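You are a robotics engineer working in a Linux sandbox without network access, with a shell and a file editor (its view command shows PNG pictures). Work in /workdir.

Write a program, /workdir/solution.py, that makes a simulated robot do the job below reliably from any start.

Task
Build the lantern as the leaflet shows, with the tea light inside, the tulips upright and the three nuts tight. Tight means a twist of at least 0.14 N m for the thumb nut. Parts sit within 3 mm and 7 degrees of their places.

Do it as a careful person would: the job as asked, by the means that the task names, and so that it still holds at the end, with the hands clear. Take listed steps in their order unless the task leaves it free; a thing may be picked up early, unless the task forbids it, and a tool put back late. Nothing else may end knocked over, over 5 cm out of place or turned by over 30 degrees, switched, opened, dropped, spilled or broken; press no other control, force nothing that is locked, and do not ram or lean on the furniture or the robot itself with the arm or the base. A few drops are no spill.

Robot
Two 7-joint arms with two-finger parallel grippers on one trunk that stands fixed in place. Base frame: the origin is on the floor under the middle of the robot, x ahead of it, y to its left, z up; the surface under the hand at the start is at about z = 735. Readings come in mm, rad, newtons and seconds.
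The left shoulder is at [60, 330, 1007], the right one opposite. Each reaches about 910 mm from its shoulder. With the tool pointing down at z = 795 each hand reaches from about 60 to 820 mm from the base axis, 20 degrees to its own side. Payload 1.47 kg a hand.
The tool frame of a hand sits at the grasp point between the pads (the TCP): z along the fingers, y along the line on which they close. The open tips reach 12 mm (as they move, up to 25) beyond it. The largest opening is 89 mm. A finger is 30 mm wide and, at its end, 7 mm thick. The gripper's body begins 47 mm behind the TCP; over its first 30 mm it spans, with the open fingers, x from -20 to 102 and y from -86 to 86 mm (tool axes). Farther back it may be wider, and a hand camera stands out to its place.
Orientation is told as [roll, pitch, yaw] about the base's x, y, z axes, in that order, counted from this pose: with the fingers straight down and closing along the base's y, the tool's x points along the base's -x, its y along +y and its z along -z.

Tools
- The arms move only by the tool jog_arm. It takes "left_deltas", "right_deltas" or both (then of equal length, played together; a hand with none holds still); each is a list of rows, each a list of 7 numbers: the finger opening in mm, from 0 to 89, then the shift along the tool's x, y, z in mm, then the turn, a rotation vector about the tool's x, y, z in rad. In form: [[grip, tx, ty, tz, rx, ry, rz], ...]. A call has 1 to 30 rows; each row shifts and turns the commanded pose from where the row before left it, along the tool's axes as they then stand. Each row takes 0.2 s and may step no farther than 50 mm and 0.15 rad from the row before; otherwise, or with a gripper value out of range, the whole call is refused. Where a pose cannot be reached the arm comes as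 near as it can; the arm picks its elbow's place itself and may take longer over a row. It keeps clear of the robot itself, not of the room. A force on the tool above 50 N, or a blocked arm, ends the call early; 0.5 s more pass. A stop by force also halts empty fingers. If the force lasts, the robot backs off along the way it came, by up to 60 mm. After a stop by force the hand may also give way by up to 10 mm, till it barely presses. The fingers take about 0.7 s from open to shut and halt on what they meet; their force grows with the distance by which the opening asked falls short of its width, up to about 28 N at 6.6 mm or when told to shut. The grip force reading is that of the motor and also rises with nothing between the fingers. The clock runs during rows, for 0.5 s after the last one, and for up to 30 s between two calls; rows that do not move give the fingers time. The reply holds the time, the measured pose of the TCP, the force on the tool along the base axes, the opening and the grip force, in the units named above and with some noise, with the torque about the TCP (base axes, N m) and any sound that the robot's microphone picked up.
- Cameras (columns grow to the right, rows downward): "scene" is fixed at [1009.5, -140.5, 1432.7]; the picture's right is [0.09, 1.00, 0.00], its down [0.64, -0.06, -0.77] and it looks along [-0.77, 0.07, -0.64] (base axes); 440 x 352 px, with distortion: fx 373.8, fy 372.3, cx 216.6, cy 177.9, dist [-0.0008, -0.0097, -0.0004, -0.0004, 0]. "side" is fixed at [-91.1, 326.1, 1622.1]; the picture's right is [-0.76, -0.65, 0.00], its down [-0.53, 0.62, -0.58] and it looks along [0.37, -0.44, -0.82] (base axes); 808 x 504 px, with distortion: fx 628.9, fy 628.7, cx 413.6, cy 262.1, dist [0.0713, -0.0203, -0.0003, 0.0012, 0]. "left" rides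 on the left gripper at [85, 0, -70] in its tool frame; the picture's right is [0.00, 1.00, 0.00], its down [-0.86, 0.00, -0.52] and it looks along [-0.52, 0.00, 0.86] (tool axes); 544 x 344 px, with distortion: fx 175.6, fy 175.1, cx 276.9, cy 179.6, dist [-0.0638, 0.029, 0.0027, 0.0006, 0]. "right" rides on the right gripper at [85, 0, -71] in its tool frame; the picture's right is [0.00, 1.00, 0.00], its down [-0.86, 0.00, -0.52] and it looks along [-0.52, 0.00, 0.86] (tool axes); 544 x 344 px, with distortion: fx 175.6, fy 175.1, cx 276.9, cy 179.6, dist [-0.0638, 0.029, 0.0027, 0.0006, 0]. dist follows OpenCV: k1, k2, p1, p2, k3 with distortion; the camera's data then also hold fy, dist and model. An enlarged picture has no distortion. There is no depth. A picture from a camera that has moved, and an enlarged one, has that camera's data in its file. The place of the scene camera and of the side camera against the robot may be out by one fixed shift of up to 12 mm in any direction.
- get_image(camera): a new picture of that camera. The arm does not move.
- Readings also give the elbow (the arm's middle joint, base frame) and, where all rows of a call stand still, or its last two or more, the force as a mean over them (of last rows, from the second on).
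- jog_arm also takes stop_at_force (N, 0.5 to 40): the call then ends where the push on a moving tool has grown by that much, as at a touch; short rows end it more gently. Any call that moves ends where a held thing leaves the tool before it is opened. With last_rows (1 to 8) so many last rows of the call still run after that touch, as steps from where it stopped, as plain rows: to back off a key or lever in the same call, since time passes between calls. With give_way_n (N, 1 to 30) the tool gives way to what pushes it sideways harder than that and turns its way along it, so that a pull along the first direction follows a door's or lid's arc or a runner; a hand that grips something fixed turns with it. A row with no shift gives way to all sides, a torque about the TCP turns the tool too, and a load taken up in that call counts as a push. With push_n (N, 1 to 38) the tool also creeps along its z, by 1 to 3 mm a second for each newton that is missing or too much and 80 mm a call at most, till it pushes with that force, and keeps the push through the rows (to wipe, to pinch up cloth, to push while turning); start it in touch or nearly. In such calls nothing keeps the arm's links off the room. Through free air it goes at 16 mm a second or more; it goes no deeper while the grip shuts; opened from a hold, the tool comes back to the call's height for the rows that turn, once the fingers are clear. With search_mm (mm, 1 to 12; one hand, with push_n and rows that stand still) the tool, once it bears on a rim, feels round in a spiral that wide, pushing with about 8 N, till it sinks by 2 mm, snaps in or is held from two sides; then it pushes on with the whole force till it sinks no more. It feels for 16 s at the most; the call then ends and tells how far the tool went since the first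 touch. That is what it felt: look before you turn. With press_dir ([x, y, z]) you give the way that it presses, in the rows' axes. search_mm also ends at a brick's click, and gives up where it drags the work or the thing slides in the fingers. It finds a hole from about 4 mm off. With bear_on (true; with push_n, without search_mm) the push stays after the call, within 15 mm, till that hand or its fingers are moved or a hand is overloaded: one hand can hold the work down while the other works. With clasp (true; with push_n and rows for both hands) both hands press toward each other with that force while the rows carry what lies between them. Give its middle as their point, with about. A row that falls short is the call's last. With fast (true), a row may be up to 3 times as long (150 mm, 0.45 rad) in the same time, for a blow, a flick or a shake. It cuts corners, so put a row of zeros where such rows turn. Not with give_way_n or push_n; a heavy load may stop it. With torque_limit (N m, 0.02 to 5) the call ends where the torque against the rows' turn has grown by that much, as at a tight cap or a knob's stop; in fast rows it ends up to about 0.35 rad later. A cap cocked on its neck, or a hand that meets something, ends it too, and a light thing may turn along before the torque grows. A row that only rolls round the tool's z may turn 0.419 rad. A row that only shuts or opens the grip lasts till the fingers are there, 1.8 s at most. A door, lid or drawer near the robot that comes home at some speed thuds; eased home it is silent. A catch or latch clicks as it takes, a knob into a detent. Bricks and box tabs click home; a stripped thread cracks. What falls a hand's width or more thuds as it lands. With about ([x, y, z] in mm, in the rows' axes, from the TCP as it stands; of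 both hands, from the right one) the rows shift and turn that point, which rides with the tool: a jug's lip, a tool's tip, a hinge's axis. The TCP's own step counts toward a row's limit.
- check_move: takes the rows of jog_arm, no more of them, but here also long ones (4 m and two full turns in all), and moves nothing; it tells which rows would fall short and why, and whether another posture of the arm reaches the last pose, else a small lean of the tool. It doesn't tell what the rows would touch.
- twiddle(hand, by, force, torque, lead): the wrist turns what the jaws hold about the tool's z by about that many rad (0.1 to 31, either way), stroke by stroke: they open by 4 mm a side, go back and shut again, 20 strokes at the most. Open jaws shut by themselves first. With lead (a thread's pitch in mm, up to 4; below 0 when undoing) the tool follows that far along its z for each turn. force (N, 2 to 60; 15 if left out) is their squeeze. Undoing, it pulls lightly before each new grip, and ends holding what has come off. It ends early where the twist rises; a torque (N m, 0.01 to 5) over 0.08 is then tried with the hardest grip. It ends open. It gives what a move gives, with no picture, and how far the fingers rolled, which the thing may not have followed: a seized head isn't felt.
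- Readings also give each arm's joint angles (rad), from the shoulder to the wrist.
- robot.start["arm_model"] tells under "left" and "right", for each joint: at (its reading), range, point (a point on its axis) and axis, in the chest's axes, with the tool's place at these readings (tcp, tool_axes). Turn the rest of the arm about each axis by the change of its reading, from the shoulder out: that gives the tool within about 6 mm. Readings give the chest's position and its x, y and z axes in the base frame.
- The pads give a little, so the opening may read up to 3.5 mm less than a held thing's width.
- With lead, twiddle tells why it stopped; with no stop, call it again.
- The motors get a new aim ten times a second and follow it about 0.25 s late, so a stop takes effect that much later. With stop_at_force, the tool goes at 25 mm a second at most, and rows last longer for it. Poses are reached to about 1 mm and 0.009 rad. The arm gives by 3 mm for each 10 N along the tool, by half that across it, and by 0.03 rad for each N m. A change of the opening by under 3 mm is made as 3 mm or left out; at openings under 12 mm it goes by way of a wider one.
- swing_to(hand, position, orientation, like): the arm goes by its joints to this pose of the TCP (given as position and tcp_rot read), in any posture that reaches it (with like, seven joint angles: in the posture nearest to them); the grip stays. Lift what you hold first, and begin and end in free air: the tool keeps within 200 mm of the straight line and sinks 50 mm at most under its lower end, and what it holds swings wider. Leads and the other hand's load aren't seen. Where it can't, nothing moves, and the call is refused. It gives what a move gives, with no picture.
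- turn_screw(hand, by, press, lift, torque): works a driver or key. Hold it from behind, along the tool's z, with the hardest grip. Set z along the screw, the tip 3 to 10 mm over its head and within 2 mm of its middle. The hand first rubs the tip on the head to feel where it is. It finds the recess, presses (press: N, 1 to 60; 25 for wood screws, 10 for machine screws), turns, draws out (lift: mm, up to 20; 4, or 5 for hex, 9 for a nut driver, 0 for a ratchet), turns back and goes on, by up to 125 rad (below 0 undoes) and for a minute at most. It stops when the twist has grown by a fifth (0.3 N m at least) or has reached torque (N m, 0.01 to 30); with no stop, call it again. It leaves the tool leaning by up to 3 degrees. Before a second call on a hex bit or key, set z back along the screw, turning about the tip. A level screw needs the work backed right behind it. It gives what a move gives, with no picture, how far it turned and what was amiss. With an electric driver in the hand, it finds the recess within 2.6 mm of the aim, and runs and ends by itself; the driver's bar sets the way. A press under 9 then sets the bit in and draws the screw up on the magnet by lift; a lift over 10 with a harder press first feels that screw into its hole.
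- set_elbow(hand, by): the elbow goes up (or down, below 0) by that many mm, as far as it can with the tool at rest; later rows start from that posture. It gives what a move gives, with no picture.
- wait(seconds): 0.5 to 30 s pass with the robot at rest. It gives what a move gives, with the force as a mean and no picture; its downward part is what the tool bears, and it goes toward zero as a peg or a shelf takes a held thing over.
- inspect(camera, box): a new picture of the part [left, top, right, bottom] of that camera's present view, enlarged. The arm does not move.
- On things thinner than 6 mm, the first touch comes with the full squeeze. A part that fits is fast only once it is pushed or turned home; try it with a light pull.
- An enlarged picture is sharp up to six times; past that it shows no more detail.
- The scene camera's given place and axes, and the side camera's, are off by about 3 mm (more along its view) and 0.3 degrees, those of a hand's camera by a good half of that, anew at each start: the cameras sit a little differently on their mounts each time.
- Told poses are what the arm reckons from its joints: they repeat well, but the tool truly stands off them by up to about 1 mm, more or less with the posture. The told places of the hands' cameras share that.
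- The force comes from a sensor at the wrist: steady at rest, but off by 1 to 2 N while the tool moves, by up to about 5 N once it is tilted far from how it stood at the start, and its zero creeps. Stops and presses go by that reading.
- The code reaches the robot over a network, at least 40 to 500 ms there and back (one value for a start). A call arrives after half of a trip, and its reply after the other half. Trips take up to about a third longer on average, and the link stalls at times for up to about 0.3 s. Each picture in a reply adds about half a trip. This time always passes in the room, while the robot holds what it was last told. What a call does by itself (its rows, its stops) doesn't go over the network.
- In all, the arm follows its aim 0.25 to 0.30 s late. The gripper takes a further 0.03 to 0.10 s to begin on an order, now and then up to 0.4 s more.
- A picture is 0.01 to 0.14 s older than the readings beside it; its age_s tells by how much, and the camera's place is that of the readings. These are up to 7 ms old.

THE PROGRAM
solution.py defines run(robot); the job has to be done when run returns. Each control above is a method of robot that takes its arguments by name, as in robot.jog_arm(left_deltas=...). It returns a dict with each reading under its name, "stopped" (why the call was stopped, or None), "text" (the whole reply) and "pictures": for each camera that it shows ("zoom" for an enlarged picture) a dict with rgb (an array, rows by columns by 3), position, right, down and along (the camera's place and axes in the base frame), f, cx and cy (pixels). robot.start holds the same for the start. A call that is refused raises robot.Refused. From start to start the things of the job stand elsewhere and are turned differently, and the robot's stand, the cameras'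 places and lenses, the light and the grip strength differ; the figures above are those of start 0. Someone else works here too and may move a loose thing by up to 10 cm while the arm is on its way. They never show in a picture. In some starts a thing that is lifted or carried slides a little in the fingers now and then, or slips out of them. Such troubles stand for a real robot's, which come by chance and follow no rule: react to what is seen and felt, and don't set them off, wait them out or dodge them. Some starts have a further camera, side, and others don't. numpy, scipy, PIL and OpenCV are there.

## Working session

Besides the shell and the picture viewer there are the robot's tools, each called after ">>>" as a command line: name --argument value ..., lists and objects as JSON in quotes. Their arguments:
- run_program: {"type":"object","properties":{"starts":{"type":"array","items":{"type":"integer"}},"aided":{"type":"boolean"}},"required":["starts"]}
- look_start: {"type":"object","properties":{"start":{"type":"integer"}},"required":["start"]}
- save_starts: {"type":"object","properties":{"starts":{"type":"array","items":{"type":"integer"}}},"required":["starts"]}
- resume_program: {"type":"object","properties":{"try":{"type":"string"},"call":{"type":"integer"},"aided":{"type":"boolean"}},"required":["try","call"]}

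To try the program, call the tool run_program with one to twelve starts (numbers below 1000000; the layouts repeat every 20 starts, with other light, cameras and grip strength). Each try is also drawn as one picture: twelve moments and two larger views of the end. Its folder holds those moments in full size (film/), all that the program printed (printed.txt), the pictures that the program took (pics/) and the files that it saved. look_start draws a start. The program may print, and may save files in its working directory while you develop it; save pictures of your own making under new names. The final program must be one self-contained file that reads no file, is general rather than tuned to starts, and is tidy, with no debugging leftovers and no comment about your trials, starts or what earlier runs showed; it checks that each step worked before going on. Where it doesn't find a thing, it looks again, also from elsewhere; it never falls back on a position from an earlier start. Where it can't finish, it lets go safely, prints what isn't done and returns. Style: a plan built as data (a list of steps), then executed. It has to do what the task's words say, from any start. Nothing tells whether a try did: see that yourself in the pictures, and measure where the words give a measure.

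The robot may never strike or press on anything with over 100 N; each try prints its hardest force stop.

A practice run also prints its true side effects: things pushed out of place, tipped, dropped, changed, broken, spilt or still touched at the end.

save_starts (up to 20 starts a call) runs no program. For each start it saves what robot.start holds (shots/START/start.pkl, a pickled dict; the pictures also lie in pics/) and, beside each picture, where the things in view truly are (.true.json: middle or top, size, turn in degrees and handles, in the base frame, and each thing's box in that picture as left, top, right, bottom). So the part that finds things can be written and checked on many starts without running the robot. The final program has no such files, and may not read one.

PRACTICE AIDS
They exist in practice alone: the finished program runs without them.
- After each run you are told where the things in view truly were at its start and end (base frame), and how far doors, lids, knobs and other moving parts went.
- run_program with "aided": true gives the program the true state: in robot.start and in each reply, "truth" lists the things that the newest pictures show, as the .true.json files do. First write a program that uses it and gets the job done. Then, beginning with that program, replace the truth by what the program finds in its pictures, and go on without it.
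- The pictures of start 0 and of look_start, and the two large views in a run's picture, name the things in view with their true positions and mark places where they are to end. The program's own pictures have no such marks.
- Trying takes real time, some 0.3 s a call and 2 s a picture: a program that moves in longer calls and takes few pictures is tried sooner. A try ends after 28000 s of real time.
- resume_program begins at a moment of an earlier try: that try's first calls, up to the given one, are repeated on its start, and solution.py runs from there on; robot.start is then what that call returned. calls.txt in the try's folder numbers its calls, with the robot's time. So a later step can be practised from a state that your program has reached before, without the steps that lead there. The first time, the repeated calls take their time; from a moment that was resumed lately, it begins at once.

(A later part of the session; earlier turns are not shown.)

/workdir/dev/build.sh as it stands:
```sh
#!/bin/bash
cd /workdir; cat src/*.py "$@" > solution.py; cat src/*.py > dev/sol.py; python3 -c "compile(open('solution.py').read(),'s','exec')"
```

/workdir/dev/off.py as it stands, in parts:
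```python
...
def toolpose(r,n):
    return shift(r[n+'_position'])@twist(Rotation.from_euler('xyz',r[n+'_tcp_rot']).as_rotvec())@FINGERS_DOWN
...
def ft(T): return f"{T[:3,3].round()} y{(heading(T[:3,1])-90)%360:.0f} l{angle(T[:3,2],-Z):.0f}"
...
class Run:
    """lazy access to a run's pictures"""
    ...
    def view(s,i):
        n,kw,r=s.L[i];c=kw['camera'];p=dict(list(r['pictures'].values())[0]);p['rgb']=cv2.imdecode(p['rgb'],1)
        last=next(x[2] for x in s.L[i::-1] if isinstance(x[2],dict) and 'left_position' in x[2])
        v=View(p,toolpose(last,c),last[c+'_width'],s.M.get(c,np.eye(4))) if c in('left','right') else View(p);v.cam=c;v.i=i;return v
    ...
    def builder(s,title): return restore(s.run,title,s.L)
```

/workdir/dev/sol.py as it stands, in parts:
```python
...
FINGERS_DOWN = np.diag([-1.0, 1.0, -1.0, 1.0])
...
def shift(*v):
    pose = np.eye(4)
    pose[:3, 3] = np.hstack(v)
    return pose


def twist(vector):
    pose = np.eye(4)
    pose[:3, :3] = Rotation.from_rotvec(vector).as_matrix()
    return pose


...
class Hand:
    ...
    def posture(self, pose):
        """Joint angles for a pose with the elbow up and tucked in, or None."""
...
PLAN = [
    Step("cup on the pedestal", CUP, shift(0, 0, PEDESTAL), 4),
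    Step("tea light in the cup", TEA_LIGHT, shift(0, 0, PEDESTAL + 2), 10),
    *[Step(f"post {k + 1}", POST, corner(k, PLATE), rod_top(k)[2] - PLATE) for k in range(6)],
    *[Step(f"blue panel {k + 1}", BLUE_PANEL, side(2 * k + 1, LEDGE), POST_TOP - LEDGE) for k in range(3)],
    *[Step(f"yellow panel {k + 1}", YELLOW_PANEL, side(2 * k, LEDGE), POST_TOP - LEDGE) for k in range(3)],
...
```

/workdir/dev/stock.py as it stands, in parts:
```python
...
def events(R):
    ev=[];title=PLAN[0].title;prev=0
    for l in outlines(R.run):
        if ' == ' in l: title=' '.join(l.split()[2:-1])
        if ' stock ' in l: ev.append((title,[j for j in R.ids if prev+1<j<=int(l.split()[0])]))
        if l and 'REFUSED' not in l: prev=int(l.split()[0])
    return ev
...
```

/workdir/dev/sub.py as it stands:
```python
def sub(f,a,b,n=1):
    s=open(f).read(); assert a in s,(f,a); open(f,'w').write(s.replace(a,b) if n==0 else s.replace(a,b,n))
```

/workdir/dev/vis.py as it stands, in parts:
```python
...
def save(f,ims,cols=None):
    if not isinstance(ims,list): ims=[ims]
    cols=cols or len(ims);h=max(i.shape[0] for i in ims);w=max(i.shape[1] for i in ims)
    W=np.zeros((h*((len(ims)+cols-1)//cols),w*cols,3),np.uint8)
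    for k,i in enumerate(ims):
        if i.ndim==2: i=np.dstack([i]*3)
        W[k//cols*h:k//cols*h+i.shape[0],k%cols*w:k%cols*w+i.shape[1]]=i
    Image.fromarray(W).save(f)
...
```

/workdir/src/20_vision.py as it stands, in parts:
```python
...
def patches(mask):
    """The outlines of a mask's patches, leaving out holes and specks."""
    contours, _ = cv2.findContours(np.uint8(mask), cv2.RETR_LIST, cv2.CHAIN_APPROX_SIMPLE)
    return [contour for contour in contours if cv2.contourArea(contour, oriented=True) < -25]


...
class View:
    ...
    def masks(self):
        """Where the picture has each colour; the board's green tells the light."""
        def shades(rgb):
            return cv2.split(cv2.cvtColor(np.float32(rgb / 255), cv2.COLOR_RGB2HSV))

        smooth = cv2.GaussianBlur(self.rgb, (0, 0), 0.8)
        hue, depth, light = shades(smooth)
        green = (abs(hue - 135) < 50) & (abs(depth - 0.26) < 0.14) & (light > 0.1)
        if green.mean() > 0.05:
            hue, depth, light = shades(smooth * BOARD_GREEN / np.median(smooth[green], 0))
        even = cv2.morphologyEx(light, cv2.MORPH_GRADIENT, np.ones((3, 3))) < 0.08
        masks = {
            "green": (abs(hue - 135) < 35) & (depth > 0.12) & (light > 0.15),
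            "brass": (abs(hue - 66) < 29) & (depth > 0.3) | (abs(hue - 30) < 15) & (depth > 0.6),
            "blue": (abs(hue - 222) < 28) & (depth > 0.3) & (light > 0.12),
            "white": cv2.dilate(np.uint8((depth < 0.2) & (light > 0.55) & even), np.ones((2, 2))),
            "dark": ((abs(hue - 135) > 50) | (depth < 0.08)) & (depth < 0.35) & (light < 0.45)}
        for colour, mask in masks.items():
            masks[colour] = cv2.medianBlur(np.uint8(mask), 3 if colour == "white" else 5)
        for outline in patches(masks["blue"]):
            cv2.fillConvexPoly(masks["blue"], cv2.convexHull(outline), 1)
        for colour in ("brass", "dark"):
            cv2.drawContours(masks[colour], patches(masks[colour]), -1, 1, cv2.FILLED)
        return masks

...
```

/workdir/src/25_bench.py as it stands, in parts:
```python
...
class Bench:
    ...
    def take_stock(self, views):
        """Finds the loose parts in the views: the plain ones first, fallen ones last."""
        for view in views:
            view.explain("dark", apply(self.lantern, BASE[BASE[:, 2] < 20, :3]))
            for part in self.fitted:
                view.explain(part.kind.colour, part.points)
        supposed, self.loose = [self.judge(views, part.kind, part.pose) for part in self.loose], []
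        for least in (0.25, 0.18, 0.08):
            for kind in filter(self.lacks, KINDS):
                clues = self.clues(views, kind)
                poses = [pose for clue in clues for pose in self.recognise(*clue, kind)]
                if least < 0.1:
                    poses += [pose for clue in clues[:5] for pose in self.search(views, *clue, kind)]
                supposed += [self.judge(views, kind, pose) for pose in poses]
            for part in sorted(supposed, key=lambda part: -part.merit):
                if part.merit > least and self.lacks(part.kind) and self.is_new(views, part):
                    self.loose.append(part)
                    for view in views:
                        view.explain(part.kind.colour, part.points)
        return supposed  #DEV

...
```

```bash
cd /workdir && cat > /tmp/e.py <<'E'
from sub import sub
sub('src/20_vision.py','''        for outline in patches(masks["blue"]):
            cv2.fillConvexPoly(masks["blue"], cv2.convexHull(outline), 1)
        for colour in ("brass", "dark"):
''','''        masks["blue"] = cv2.morphologyEx(masks["blue"], cv2.MORPH_CLOSE, np.ones((7, 7)))
        for colour in ("brass", "blue", "dark"):
''')
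sub('src/25_bench.py','''if least < 0.1:''','''if least < 0.2:''')
E
dev/py /tmp/e.py; dev/build.sh dev/rec.py; (dev/py dev/stock.py 014_start4:3 014_start10:2 014_start1:1 > /tmp/o1 &  dev/py dev/stock.py 014_start{0,1,4,7,10,17} > /tmp/o2; wait); cat /tmp/o1 /tmp/o2 | cut -c1-250
```

```text
014_start4 518 blue panel 2 3 views 15 s ro82 ri66 ye47 ye46 ye35 bl32 bl69 
  extra ['nut 0.33 [ 509. -371.  744.] 88', 'nut 0.25 [ 357. -300.  745.] 66', 'nut 0.24 [ 367. -134.  751.] 79']
  rejected ['nut 0.24 [539. 282. 875.]', 'nut 0.15 [ 363. -136.  740.]', 'nut 0.15 [ 363. -136.  740.]', 'blu 0.15 [577. 173. 748.]']
014_start10 531 blue panel 1 7 views 28 s bl81 ri42 ro42 ye41 ye34 ye31 bl42 bl33 
  extra ['nut 0.64 [ 652. -356.  753.] 1', 'nut 0.56 [ 481. -376.  754.] 3', 'nut 0.42 [ 386. -279.  755.] 1']
  rejected ['blu 0.17 [656. 197. 785.]', 'blu 0.15 [427. 199. 787.]', 'blu 0.14 [427. 199. 787.]', 'blu 0.12 [ 457. -457.  748.]']
014_start1 533 blue panel 1 4 views 26 s ro84 ri61 ye45 ye42 ye29 
  extra ['nut 0.73 [ 313. -265.  753.] 23', 'nut 0.58 [ 378. -323.  740.] 1', 'nut 0.56 [ 438. -335.  740.] 1', 'blue panel 0.14 [312. 381. 747.] 88', 'blue panel 0.10 [399. 380. 785.] 1'] 
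  missed {('blue tulip panel', (380.0, 380.0, 770.0), 90), ('blue tulip panel', (318.0, 372.0, 762.0), 90), ('blue tulip panel', (458.0, 406.0, 771.0), 90)}
  rejected ['nut 0.16 [ 406. -238.  757.]', 'blu 0.15 [336. 387. 746.]', 'blu 0.15 [336. 387. 746.]', 'nut 0.14 [ 406. -240.  752.]']
014_start0 125 cup on the pedestal 7 views 64 s ro70 ri55 te51 cu42 ye41 ye38 ye37 po33 po32 po31 po29 po29 po27 bl33 bl30 bl30 
  extra ['nut 0.62 [ 355. -218.  752.] 2', 'nut 0.60 [ 297. -240.  752.] 1', 'nut 0.42 [ 221. -474.  741.] 1']
  rejected ['nut 0.17 [370. 213. 759.]', 'nut 0.12 [385. 130. 754.]', 'yel 0.12 [288. 280. 787.]', 'nut 0.11 [ 211. -177.  741.]']
014_start1 126 cup on the pedestal 7 views 45 s ro80 ri58 te56 ye47 ye43 po39 po39 cu39 po38 ye37 po36 bl36 po33 bl32 po31 bl28 
  extra ['nut 0.63 [ 315. -263.  754.] 2', 'nut 0.55 [ 437. -334.  741.] 1', 'nut 0.53 [ 378. -322.  741.] 1']
  rejected ['nut 0.18 [370. 370. 756.]', 'nut 0.16 [388. 278. 757.]', 'nut 0.15 [370. 327. 758.]', 'yel 0.15 [295. 430. 786.]']
014_start4 107 cup on the pedestal 3 views 13 s ro81 ri70 bl54 cu51 ye50 po49 po49 ye46 po46 po43 te42 po38 po38 ye35 bl34 bl31 
  extra ['nut 0.36 [ 363. -137.  745.] 93', 'nut 0.30 [ 509. -371.  744.] 90', 'nut 0.28 [ 361. -300.  746.] 92']
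  rejected ['roo 0.37 [ 603. -335.  777.]', 'blu 0.16 [510. 408. 746.]', 'blu 0.13 [386. 298. 746.]', 'yel 0.11 [ 593. -342.  785.]']
014_start7 106 cup on the pedestal 3 views 19 s ro88 ri63 te52 ye49 ye45 ye44 cu40 po35 po34 po32 po32 bl31 po30 po30 bl26 bl26 
  extra ['nut 0.61 [ 406. -343.  753.] 0', 'nut 0.51 [ 542. -438.  742.] 1', 'nut 0.09 [ 422. -399.  752.] 2']
  rejected ['nut 0.28 [534. 330. 759.]', 'nut 0.28 [534. 330. 759.]', 'nut 0.21 [ 560. -338.  757.]', 'nut 0.21 [ 560. -338.  757.]']
014_start10 106 cup on the pedestal 3 views 15 s ri58 te53 ye47 ye47 cu45 po38 po37 po34 po34 po34 ye33 bl33 bl32 ro31 po28 bl34 
  extra ['nut 0.66 [ 481. -377.  754.] 4', 'nut 0.61 [ 652. -356.  753.] 1', 'nut 0.32 [ 385. -279.  754.] 1']
  rejected ['nut 0.30 [ 446. -506.  746.]', 'nut 0.24 [ 447. -505.  742.]', 'blu 0.16 [ 457. -457.  747.]', 'nut 0.15 [456. 282. 757.]']
014_start17 107 cup on the pedestal 3 views 15 s te60 ye51 cu47 ye47 ri45 po37 po35 po34 po34 bl32 ye32 po31 bl30 po29 bl27 
  extra ['nut 0.66 [ 412. -150.  753.] 0', 'nut 0.59 [ 439. -328.  741.] 2', 'nut 0.32 [ 336. -347.  744.] 32', 'roof 0.26 [ 360. -309.  773.] 13'] 
  missed {('lantern roof', (351.0, -317.0, 769.0), 16)}
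  rejected ['roo 0.33 [ 361. -294.  767.]', 'nut 0.22 [309. -95. 747.]', 'nut 0.17 [309. -96. 744.]', 'nut 0.17 [309. -96. 743.]']
```

```bash
cd /workdir && cat > /tmp/a.py <<'E'
from stock import *
ims=[]
for run in ('014_start17','014_start10','014_start7'):
    R=Run(run);title,ids=events(R)[0]
    v=R.view(ids[1]);m=v.masks
    ims+=[gam(v.rgb,.7),np.uint8(np.dstack([m['brass'],m['dark']*.5,m['blue']])*255)]
save('/tmp/a.png',ims,2)
E
dev/py /tmp/a.py
```

```text
(no output)
```

View /tmp/a.png

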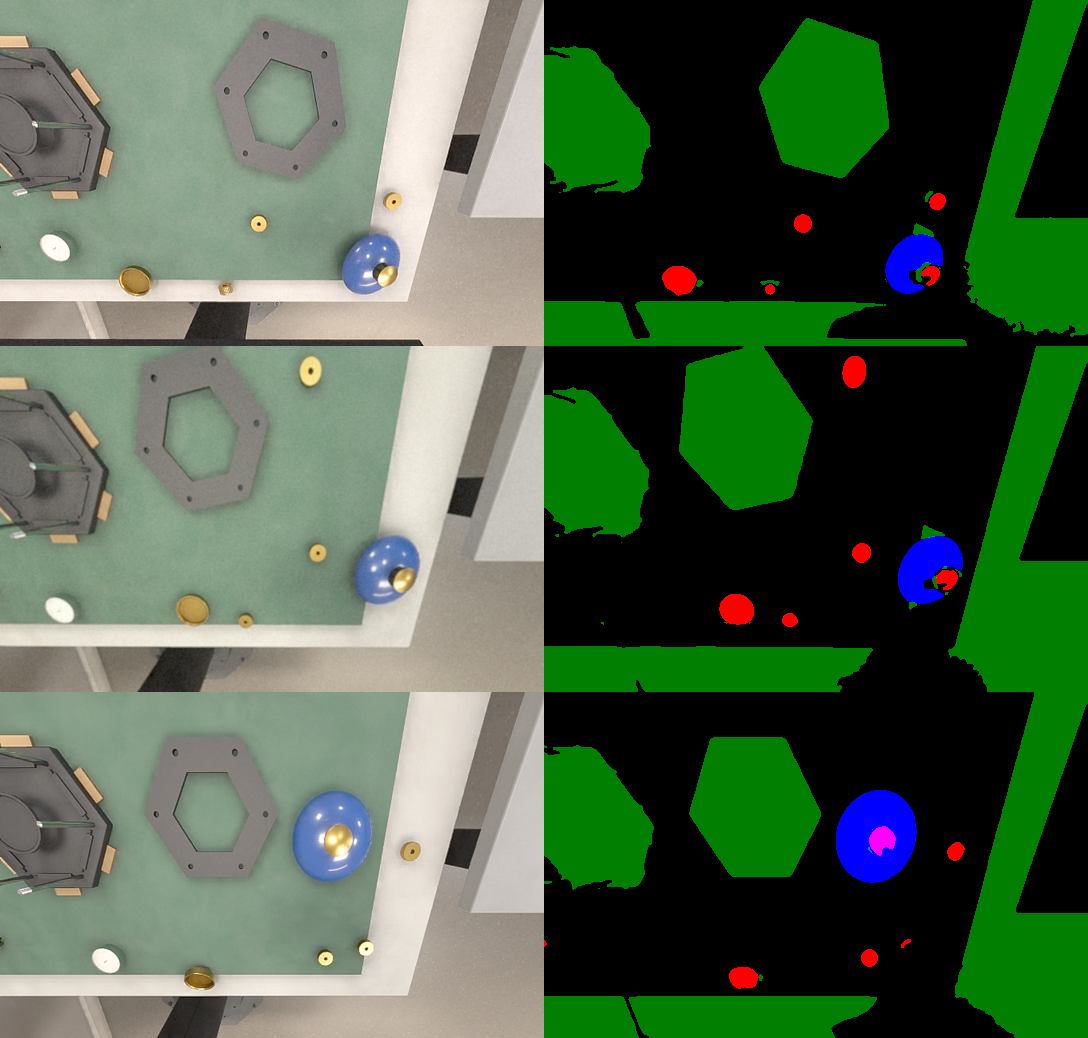

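```bash
cd /workdir && cat > /tmp/e.py <<'E'
from sub import sub
sub('src/20_vision.py','''        masks["blue"] = cv2.morphologyEx(masks["blue"], cv2.MORPH_CLOSE, np.ones((7, 7)))
''','''        for outline in patches(masks["blue"]):
            cv2.fillConvexPoly(masks["blue"], cv2.convexHull(outline), 1)
        masks["blue"] &= ~masks["green"]
''')
E
dev/py /tmp/e.py; dev/build.sh dev/rec.py; (dev/py dev/stock.py 014_start4:3 014_start10:2 014_start1:1 014_start0 > /tmp/o1 &  dev/py dev/stock.py 014_start{1,4,7,10,17} > /tmp/o2; wait); cat /tmp/o1 /tmp/o2 | grep -v rejected | cut -c1-200; grep -h REFUSED runs/014_start*/out.txt | cut -d' ' -f2- | cut -c1-260 | sort | uniq -c | sort -rn | head
```

```text
014_start4 518 blue panel 2 3 views 14 s ro82 ri66 ye47 ye46 bl38 ye35 bl70 
  extra ['nut 0.33 [ 509. -371.  744.] 88', 'nut 0.25 [ 357. -300.  745.] 66', 'nut 0.24 [ 367. -134.  751.] 79']
014_start10 531 blue panel 1 7 views 16 s bl93 ro49 ri42 ye41 ye34 ye31 bl40 
  extra ['nut 0.64 [ 652. -356.  753.] 1', 'nut 0.56 [ 481. -376.  754.] 3', 'nut 0.42 [ 386. -279.  755.] 1', 'blue panel 0.26 [436. 198. 790.] 1'] 
  missed {('blue tulip panel', (439.0, 198.0, 800.0), 0)}
014_start1 533 blue panel 1 4 views 25 s ro84 ri61 ye45 ye42 ye29 
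  extra ['nut 0.73 [ 313. -265.  753.] 23', 'nut 0.58 [ 378. -323.  740.] 1', 'nut 0.56 [ 438. -335.  740.] 1', 'blue panel 0.15 [312. 381. 747.] 88', 'blue panel 0.08 [401. 376. 784.] 2'] 
  missed {('blue tulip panel', (458.0, 406.0, 771.0), 90), ('blue tulip panel', (380.0, 380.0, 770.0), 90), ('blue tulip panel', (318.0, 372.0, 762.0), 90)}
014_start0 125 cup on the pedestal 7 views 58 s ro70 ri55 te51 cu42 ye41 ye38 ye37 po33 po32 po31 po29 po29 bl28 bl27 po27 bl45 
  extra ['nut 0.62 [ 355. -218.  752.] 2', 'nut 0.60 [ 297. -240.  752.] 1', 'nut 0.42 [ 221. -474.  741.] 1']
014_start1 126 cup on the pedestal 7 views 46 s ro80 ri58 te56 ye47 ye43 bl42 po39 po39 cu39 po38 ye37 bl37 po36 bl33 po33 po31 
  extra ['nut 0.63 [ 315. -263.  754.] 2', 'nut 0.55 [ 437. -334.  741.] 1', 'nut 0.53 [ 378. -322.  741.] 1']
014_start4 107 cup on the pedestal 3 views 13 s ro82 ri70 bl61 cu51 ye50 po49 po49 ye46 po46 po43 te42 po38 po38 ye35 bl35 bl29 
  extra ['nut 0.36 [ 363. -137.  745.] 93', 'nut 0.30 [ 509. -371.  744.] 90', 'nut 0.28 [ 361. -300.  746.] 92']
014_start7 106 cup on the pedestal 3 views 19 s ro88 ri63 te52 ye49 ye45 ye44 cu40 bl37 po35 po34 po32 bl32 po32 po30 po30 bl27 
  extra ['nut 0.61 [ 406. -343.  753.] 0', 'nut 0.51 [ 542. -438.  742.] 1', 'nut 0.09 [ 422. -399.  752.] 2']
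014_start10 106 cup on the pedestal 3 views 12 s ri58 te53 ye47 ye47 cu45 po38 bl38 bl37 ro37 po37 po34 po34 po34 ye33 po28 bl28 
  extra ['nut 0.66 [ 481. -377.  754.] 4', 'nut 0.61 [ 652. -356.  753.] 1', 'nut 0.32 [ 385. -279.  754.] 1']
014_start17 107 cup on the pedestal 3 views 19 s ro67 te60 ye51 cu47 ye47 ri45 bl37 po37 bl35 po35 po34 po34 ye32 bl31 po31 po29 
  extra ['nut 0.66 [ 412. -150.  753.] 0', 'nut 0.59 [ 439. -328.  741.] 2', 'nut 0.24 [309. -96. 747.] 24']
     10 REFUSED swing_to it found no way there; nothing moved
```

```bash
cd /workdir && cat > /tmp/b.py <<'E'
from off import *
for run in ('014_start0','014_start1','014_start4','014_start10','014_start17'):
    R=Run(run);B=R.builder(PLAN[0].title)
    for i,(n,kw,r) in enumerate(R.L):
        if isinstance(r,str):
            last=next(x[2] for x in R.L[i::-1] if isinstance(x[2],dict) and 'left_position' in x[2]);h=kw['hand']
            T=shift(kw['position'])@twist(Rotation.from_euler('xyz',kw['orientation']).as_rotvec())@FINGERS_DOWN
            H=B.hands[h=='right']
            print(run,i,h,ft(toolpose(last,h)),'->',ft(T),np.array(last[h+'_joint angles']).round(1),np.array(kw['like']).round(1),H.posture(T))
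print(B.hands[0].model['range'].T)
E
dev/py /tmp/b.py; sed -n 1,12p runs/014_start0/printed.txt | cut -c1-200
```

```text
014_start0 130 right [ 285. -272.  921.] y270 l0 -> [ 156. -272.  922.] y270 l0 [-0.1 -0.9  0.3  2.8  0.2  1.2 -1.5] [-0.1 -1.7  0.4  3.   0.4  1.8 -1.6] None
014_start0 131 right [ 285. -272.  921.] y270 l0 -> [ 198. -261.  922.] y300 l0 [-0.1 -0.9  0.3  2.8  0.2  1.2 -1.5] [-0.  -1.4  0.4  3.   0.4  1.5 -2.1] None
014_start0 137 left [ 380.  340. 1127.] y90 l0 -> [ 197. -187.  922.] y14 l32 [-0.2 -0.5  0.1  2.1  0.   1.6 -1.7] [ 1.5  0.3  0.   1.9 -0.7  1.  -1. ] None
014_start0 163 left [ 380.  340. 1127.] y90 l0 -> [ 197. -186.  922.] y154 l32 [-0.2 -0.5  0.1  2.1  0.1  1.6 -1.7] [ 1.5  0.2  0.   1.9 -0.7  1.   1.4] None
014_start0 189 left [ 380.  340. 1127.] y90 l0 -> [ 197. -187.  922.] y334 l32 [-0.1 -0.5  0.1  2.1  0.   1.6 -1.6] [ 1.5  0.2  0.   1.9 -0.7  1.  -1.8] None
014_start0 225 left [ 380.  340. 1126.] y90 l0 -> [ 197. -187.  922.] y193 l32 [-0.2 -0.5  0.1  2.1  0.   1.6 -1.7] [ 1.5  0.2  0.   1.9 -0.7  1.   2.1] None
014_start0 261 left [ 380.  340. 1127.] y90 l0 -> [ 197. -187.  922.] y13 l32 [-0.2 -0.5  0.1  2.1  0.   1.6 -1.7] [ 1.5  0.2  0.   1.9 -0.7  1.  -1. ] None
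014_start0 1976 right [ 316.  -60. 1077.] y180 l0 -> [ 123. -438.  922.] y210 l0 [ 0.1 -0.4  0.6  2.1  0.2  1.5  0.6] [-1.5 -1.6  0.3  3.   0.3  1.7 -2. ] None
014_start0 2017 right [ 416. -379. 1016.] y180 l0 -> [ 135. -407.  922.] y180 l0 [-0.3 -0.4  0.1  2.3  0.1  1.2 -0.2] [-1.3 -1.7  0.3  3.   0.3  1.8 -1.3] None
014_start0 2018 right [ 416. -379. 1016.] y180 l0 -> [ 146. -450.  922.] y210 l0 [-0.3 -0.4  0.1  2.3  0.1  1.2 -0.2] [-1.4 -1.4  0.3  3.   0.3  1.6 -1.9] None
[[-3.05 -2.02 -3.05 -0.05 -3.05 -1.66 -3.05]
 [ 3.05  2.06  3.05  3.16  3.05  3.11  3.05]]
REFUSED swing_to it found no way there; nothing moved
REFUSED swing_to it found no way there; nothing moved
REFUSED swing_to it found no way there; nothing moved
cup on the pedestal: the arm cannot swing there (it found no way there; nothing moved)
REFUSED swing_to it found no way there; nothing moved
cup on the pedestal: the arm cannot swing there (it found no way there; nothing moved)
REFUSED swing_to it found no way there; nothing moved
cup on the pedestal: the arm cannot swing there (it found no way there; nothing moved)
REFUSED swing_to it found no way there; nothing moved
cup on the pedestal: the arm cannot swing there (it found no way there; nothing moved)
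REFUSED swing_to it found no way there; nothing moved
cup on the pedestal: the arm cannot swing there (it found no way there; nothing moved)
```

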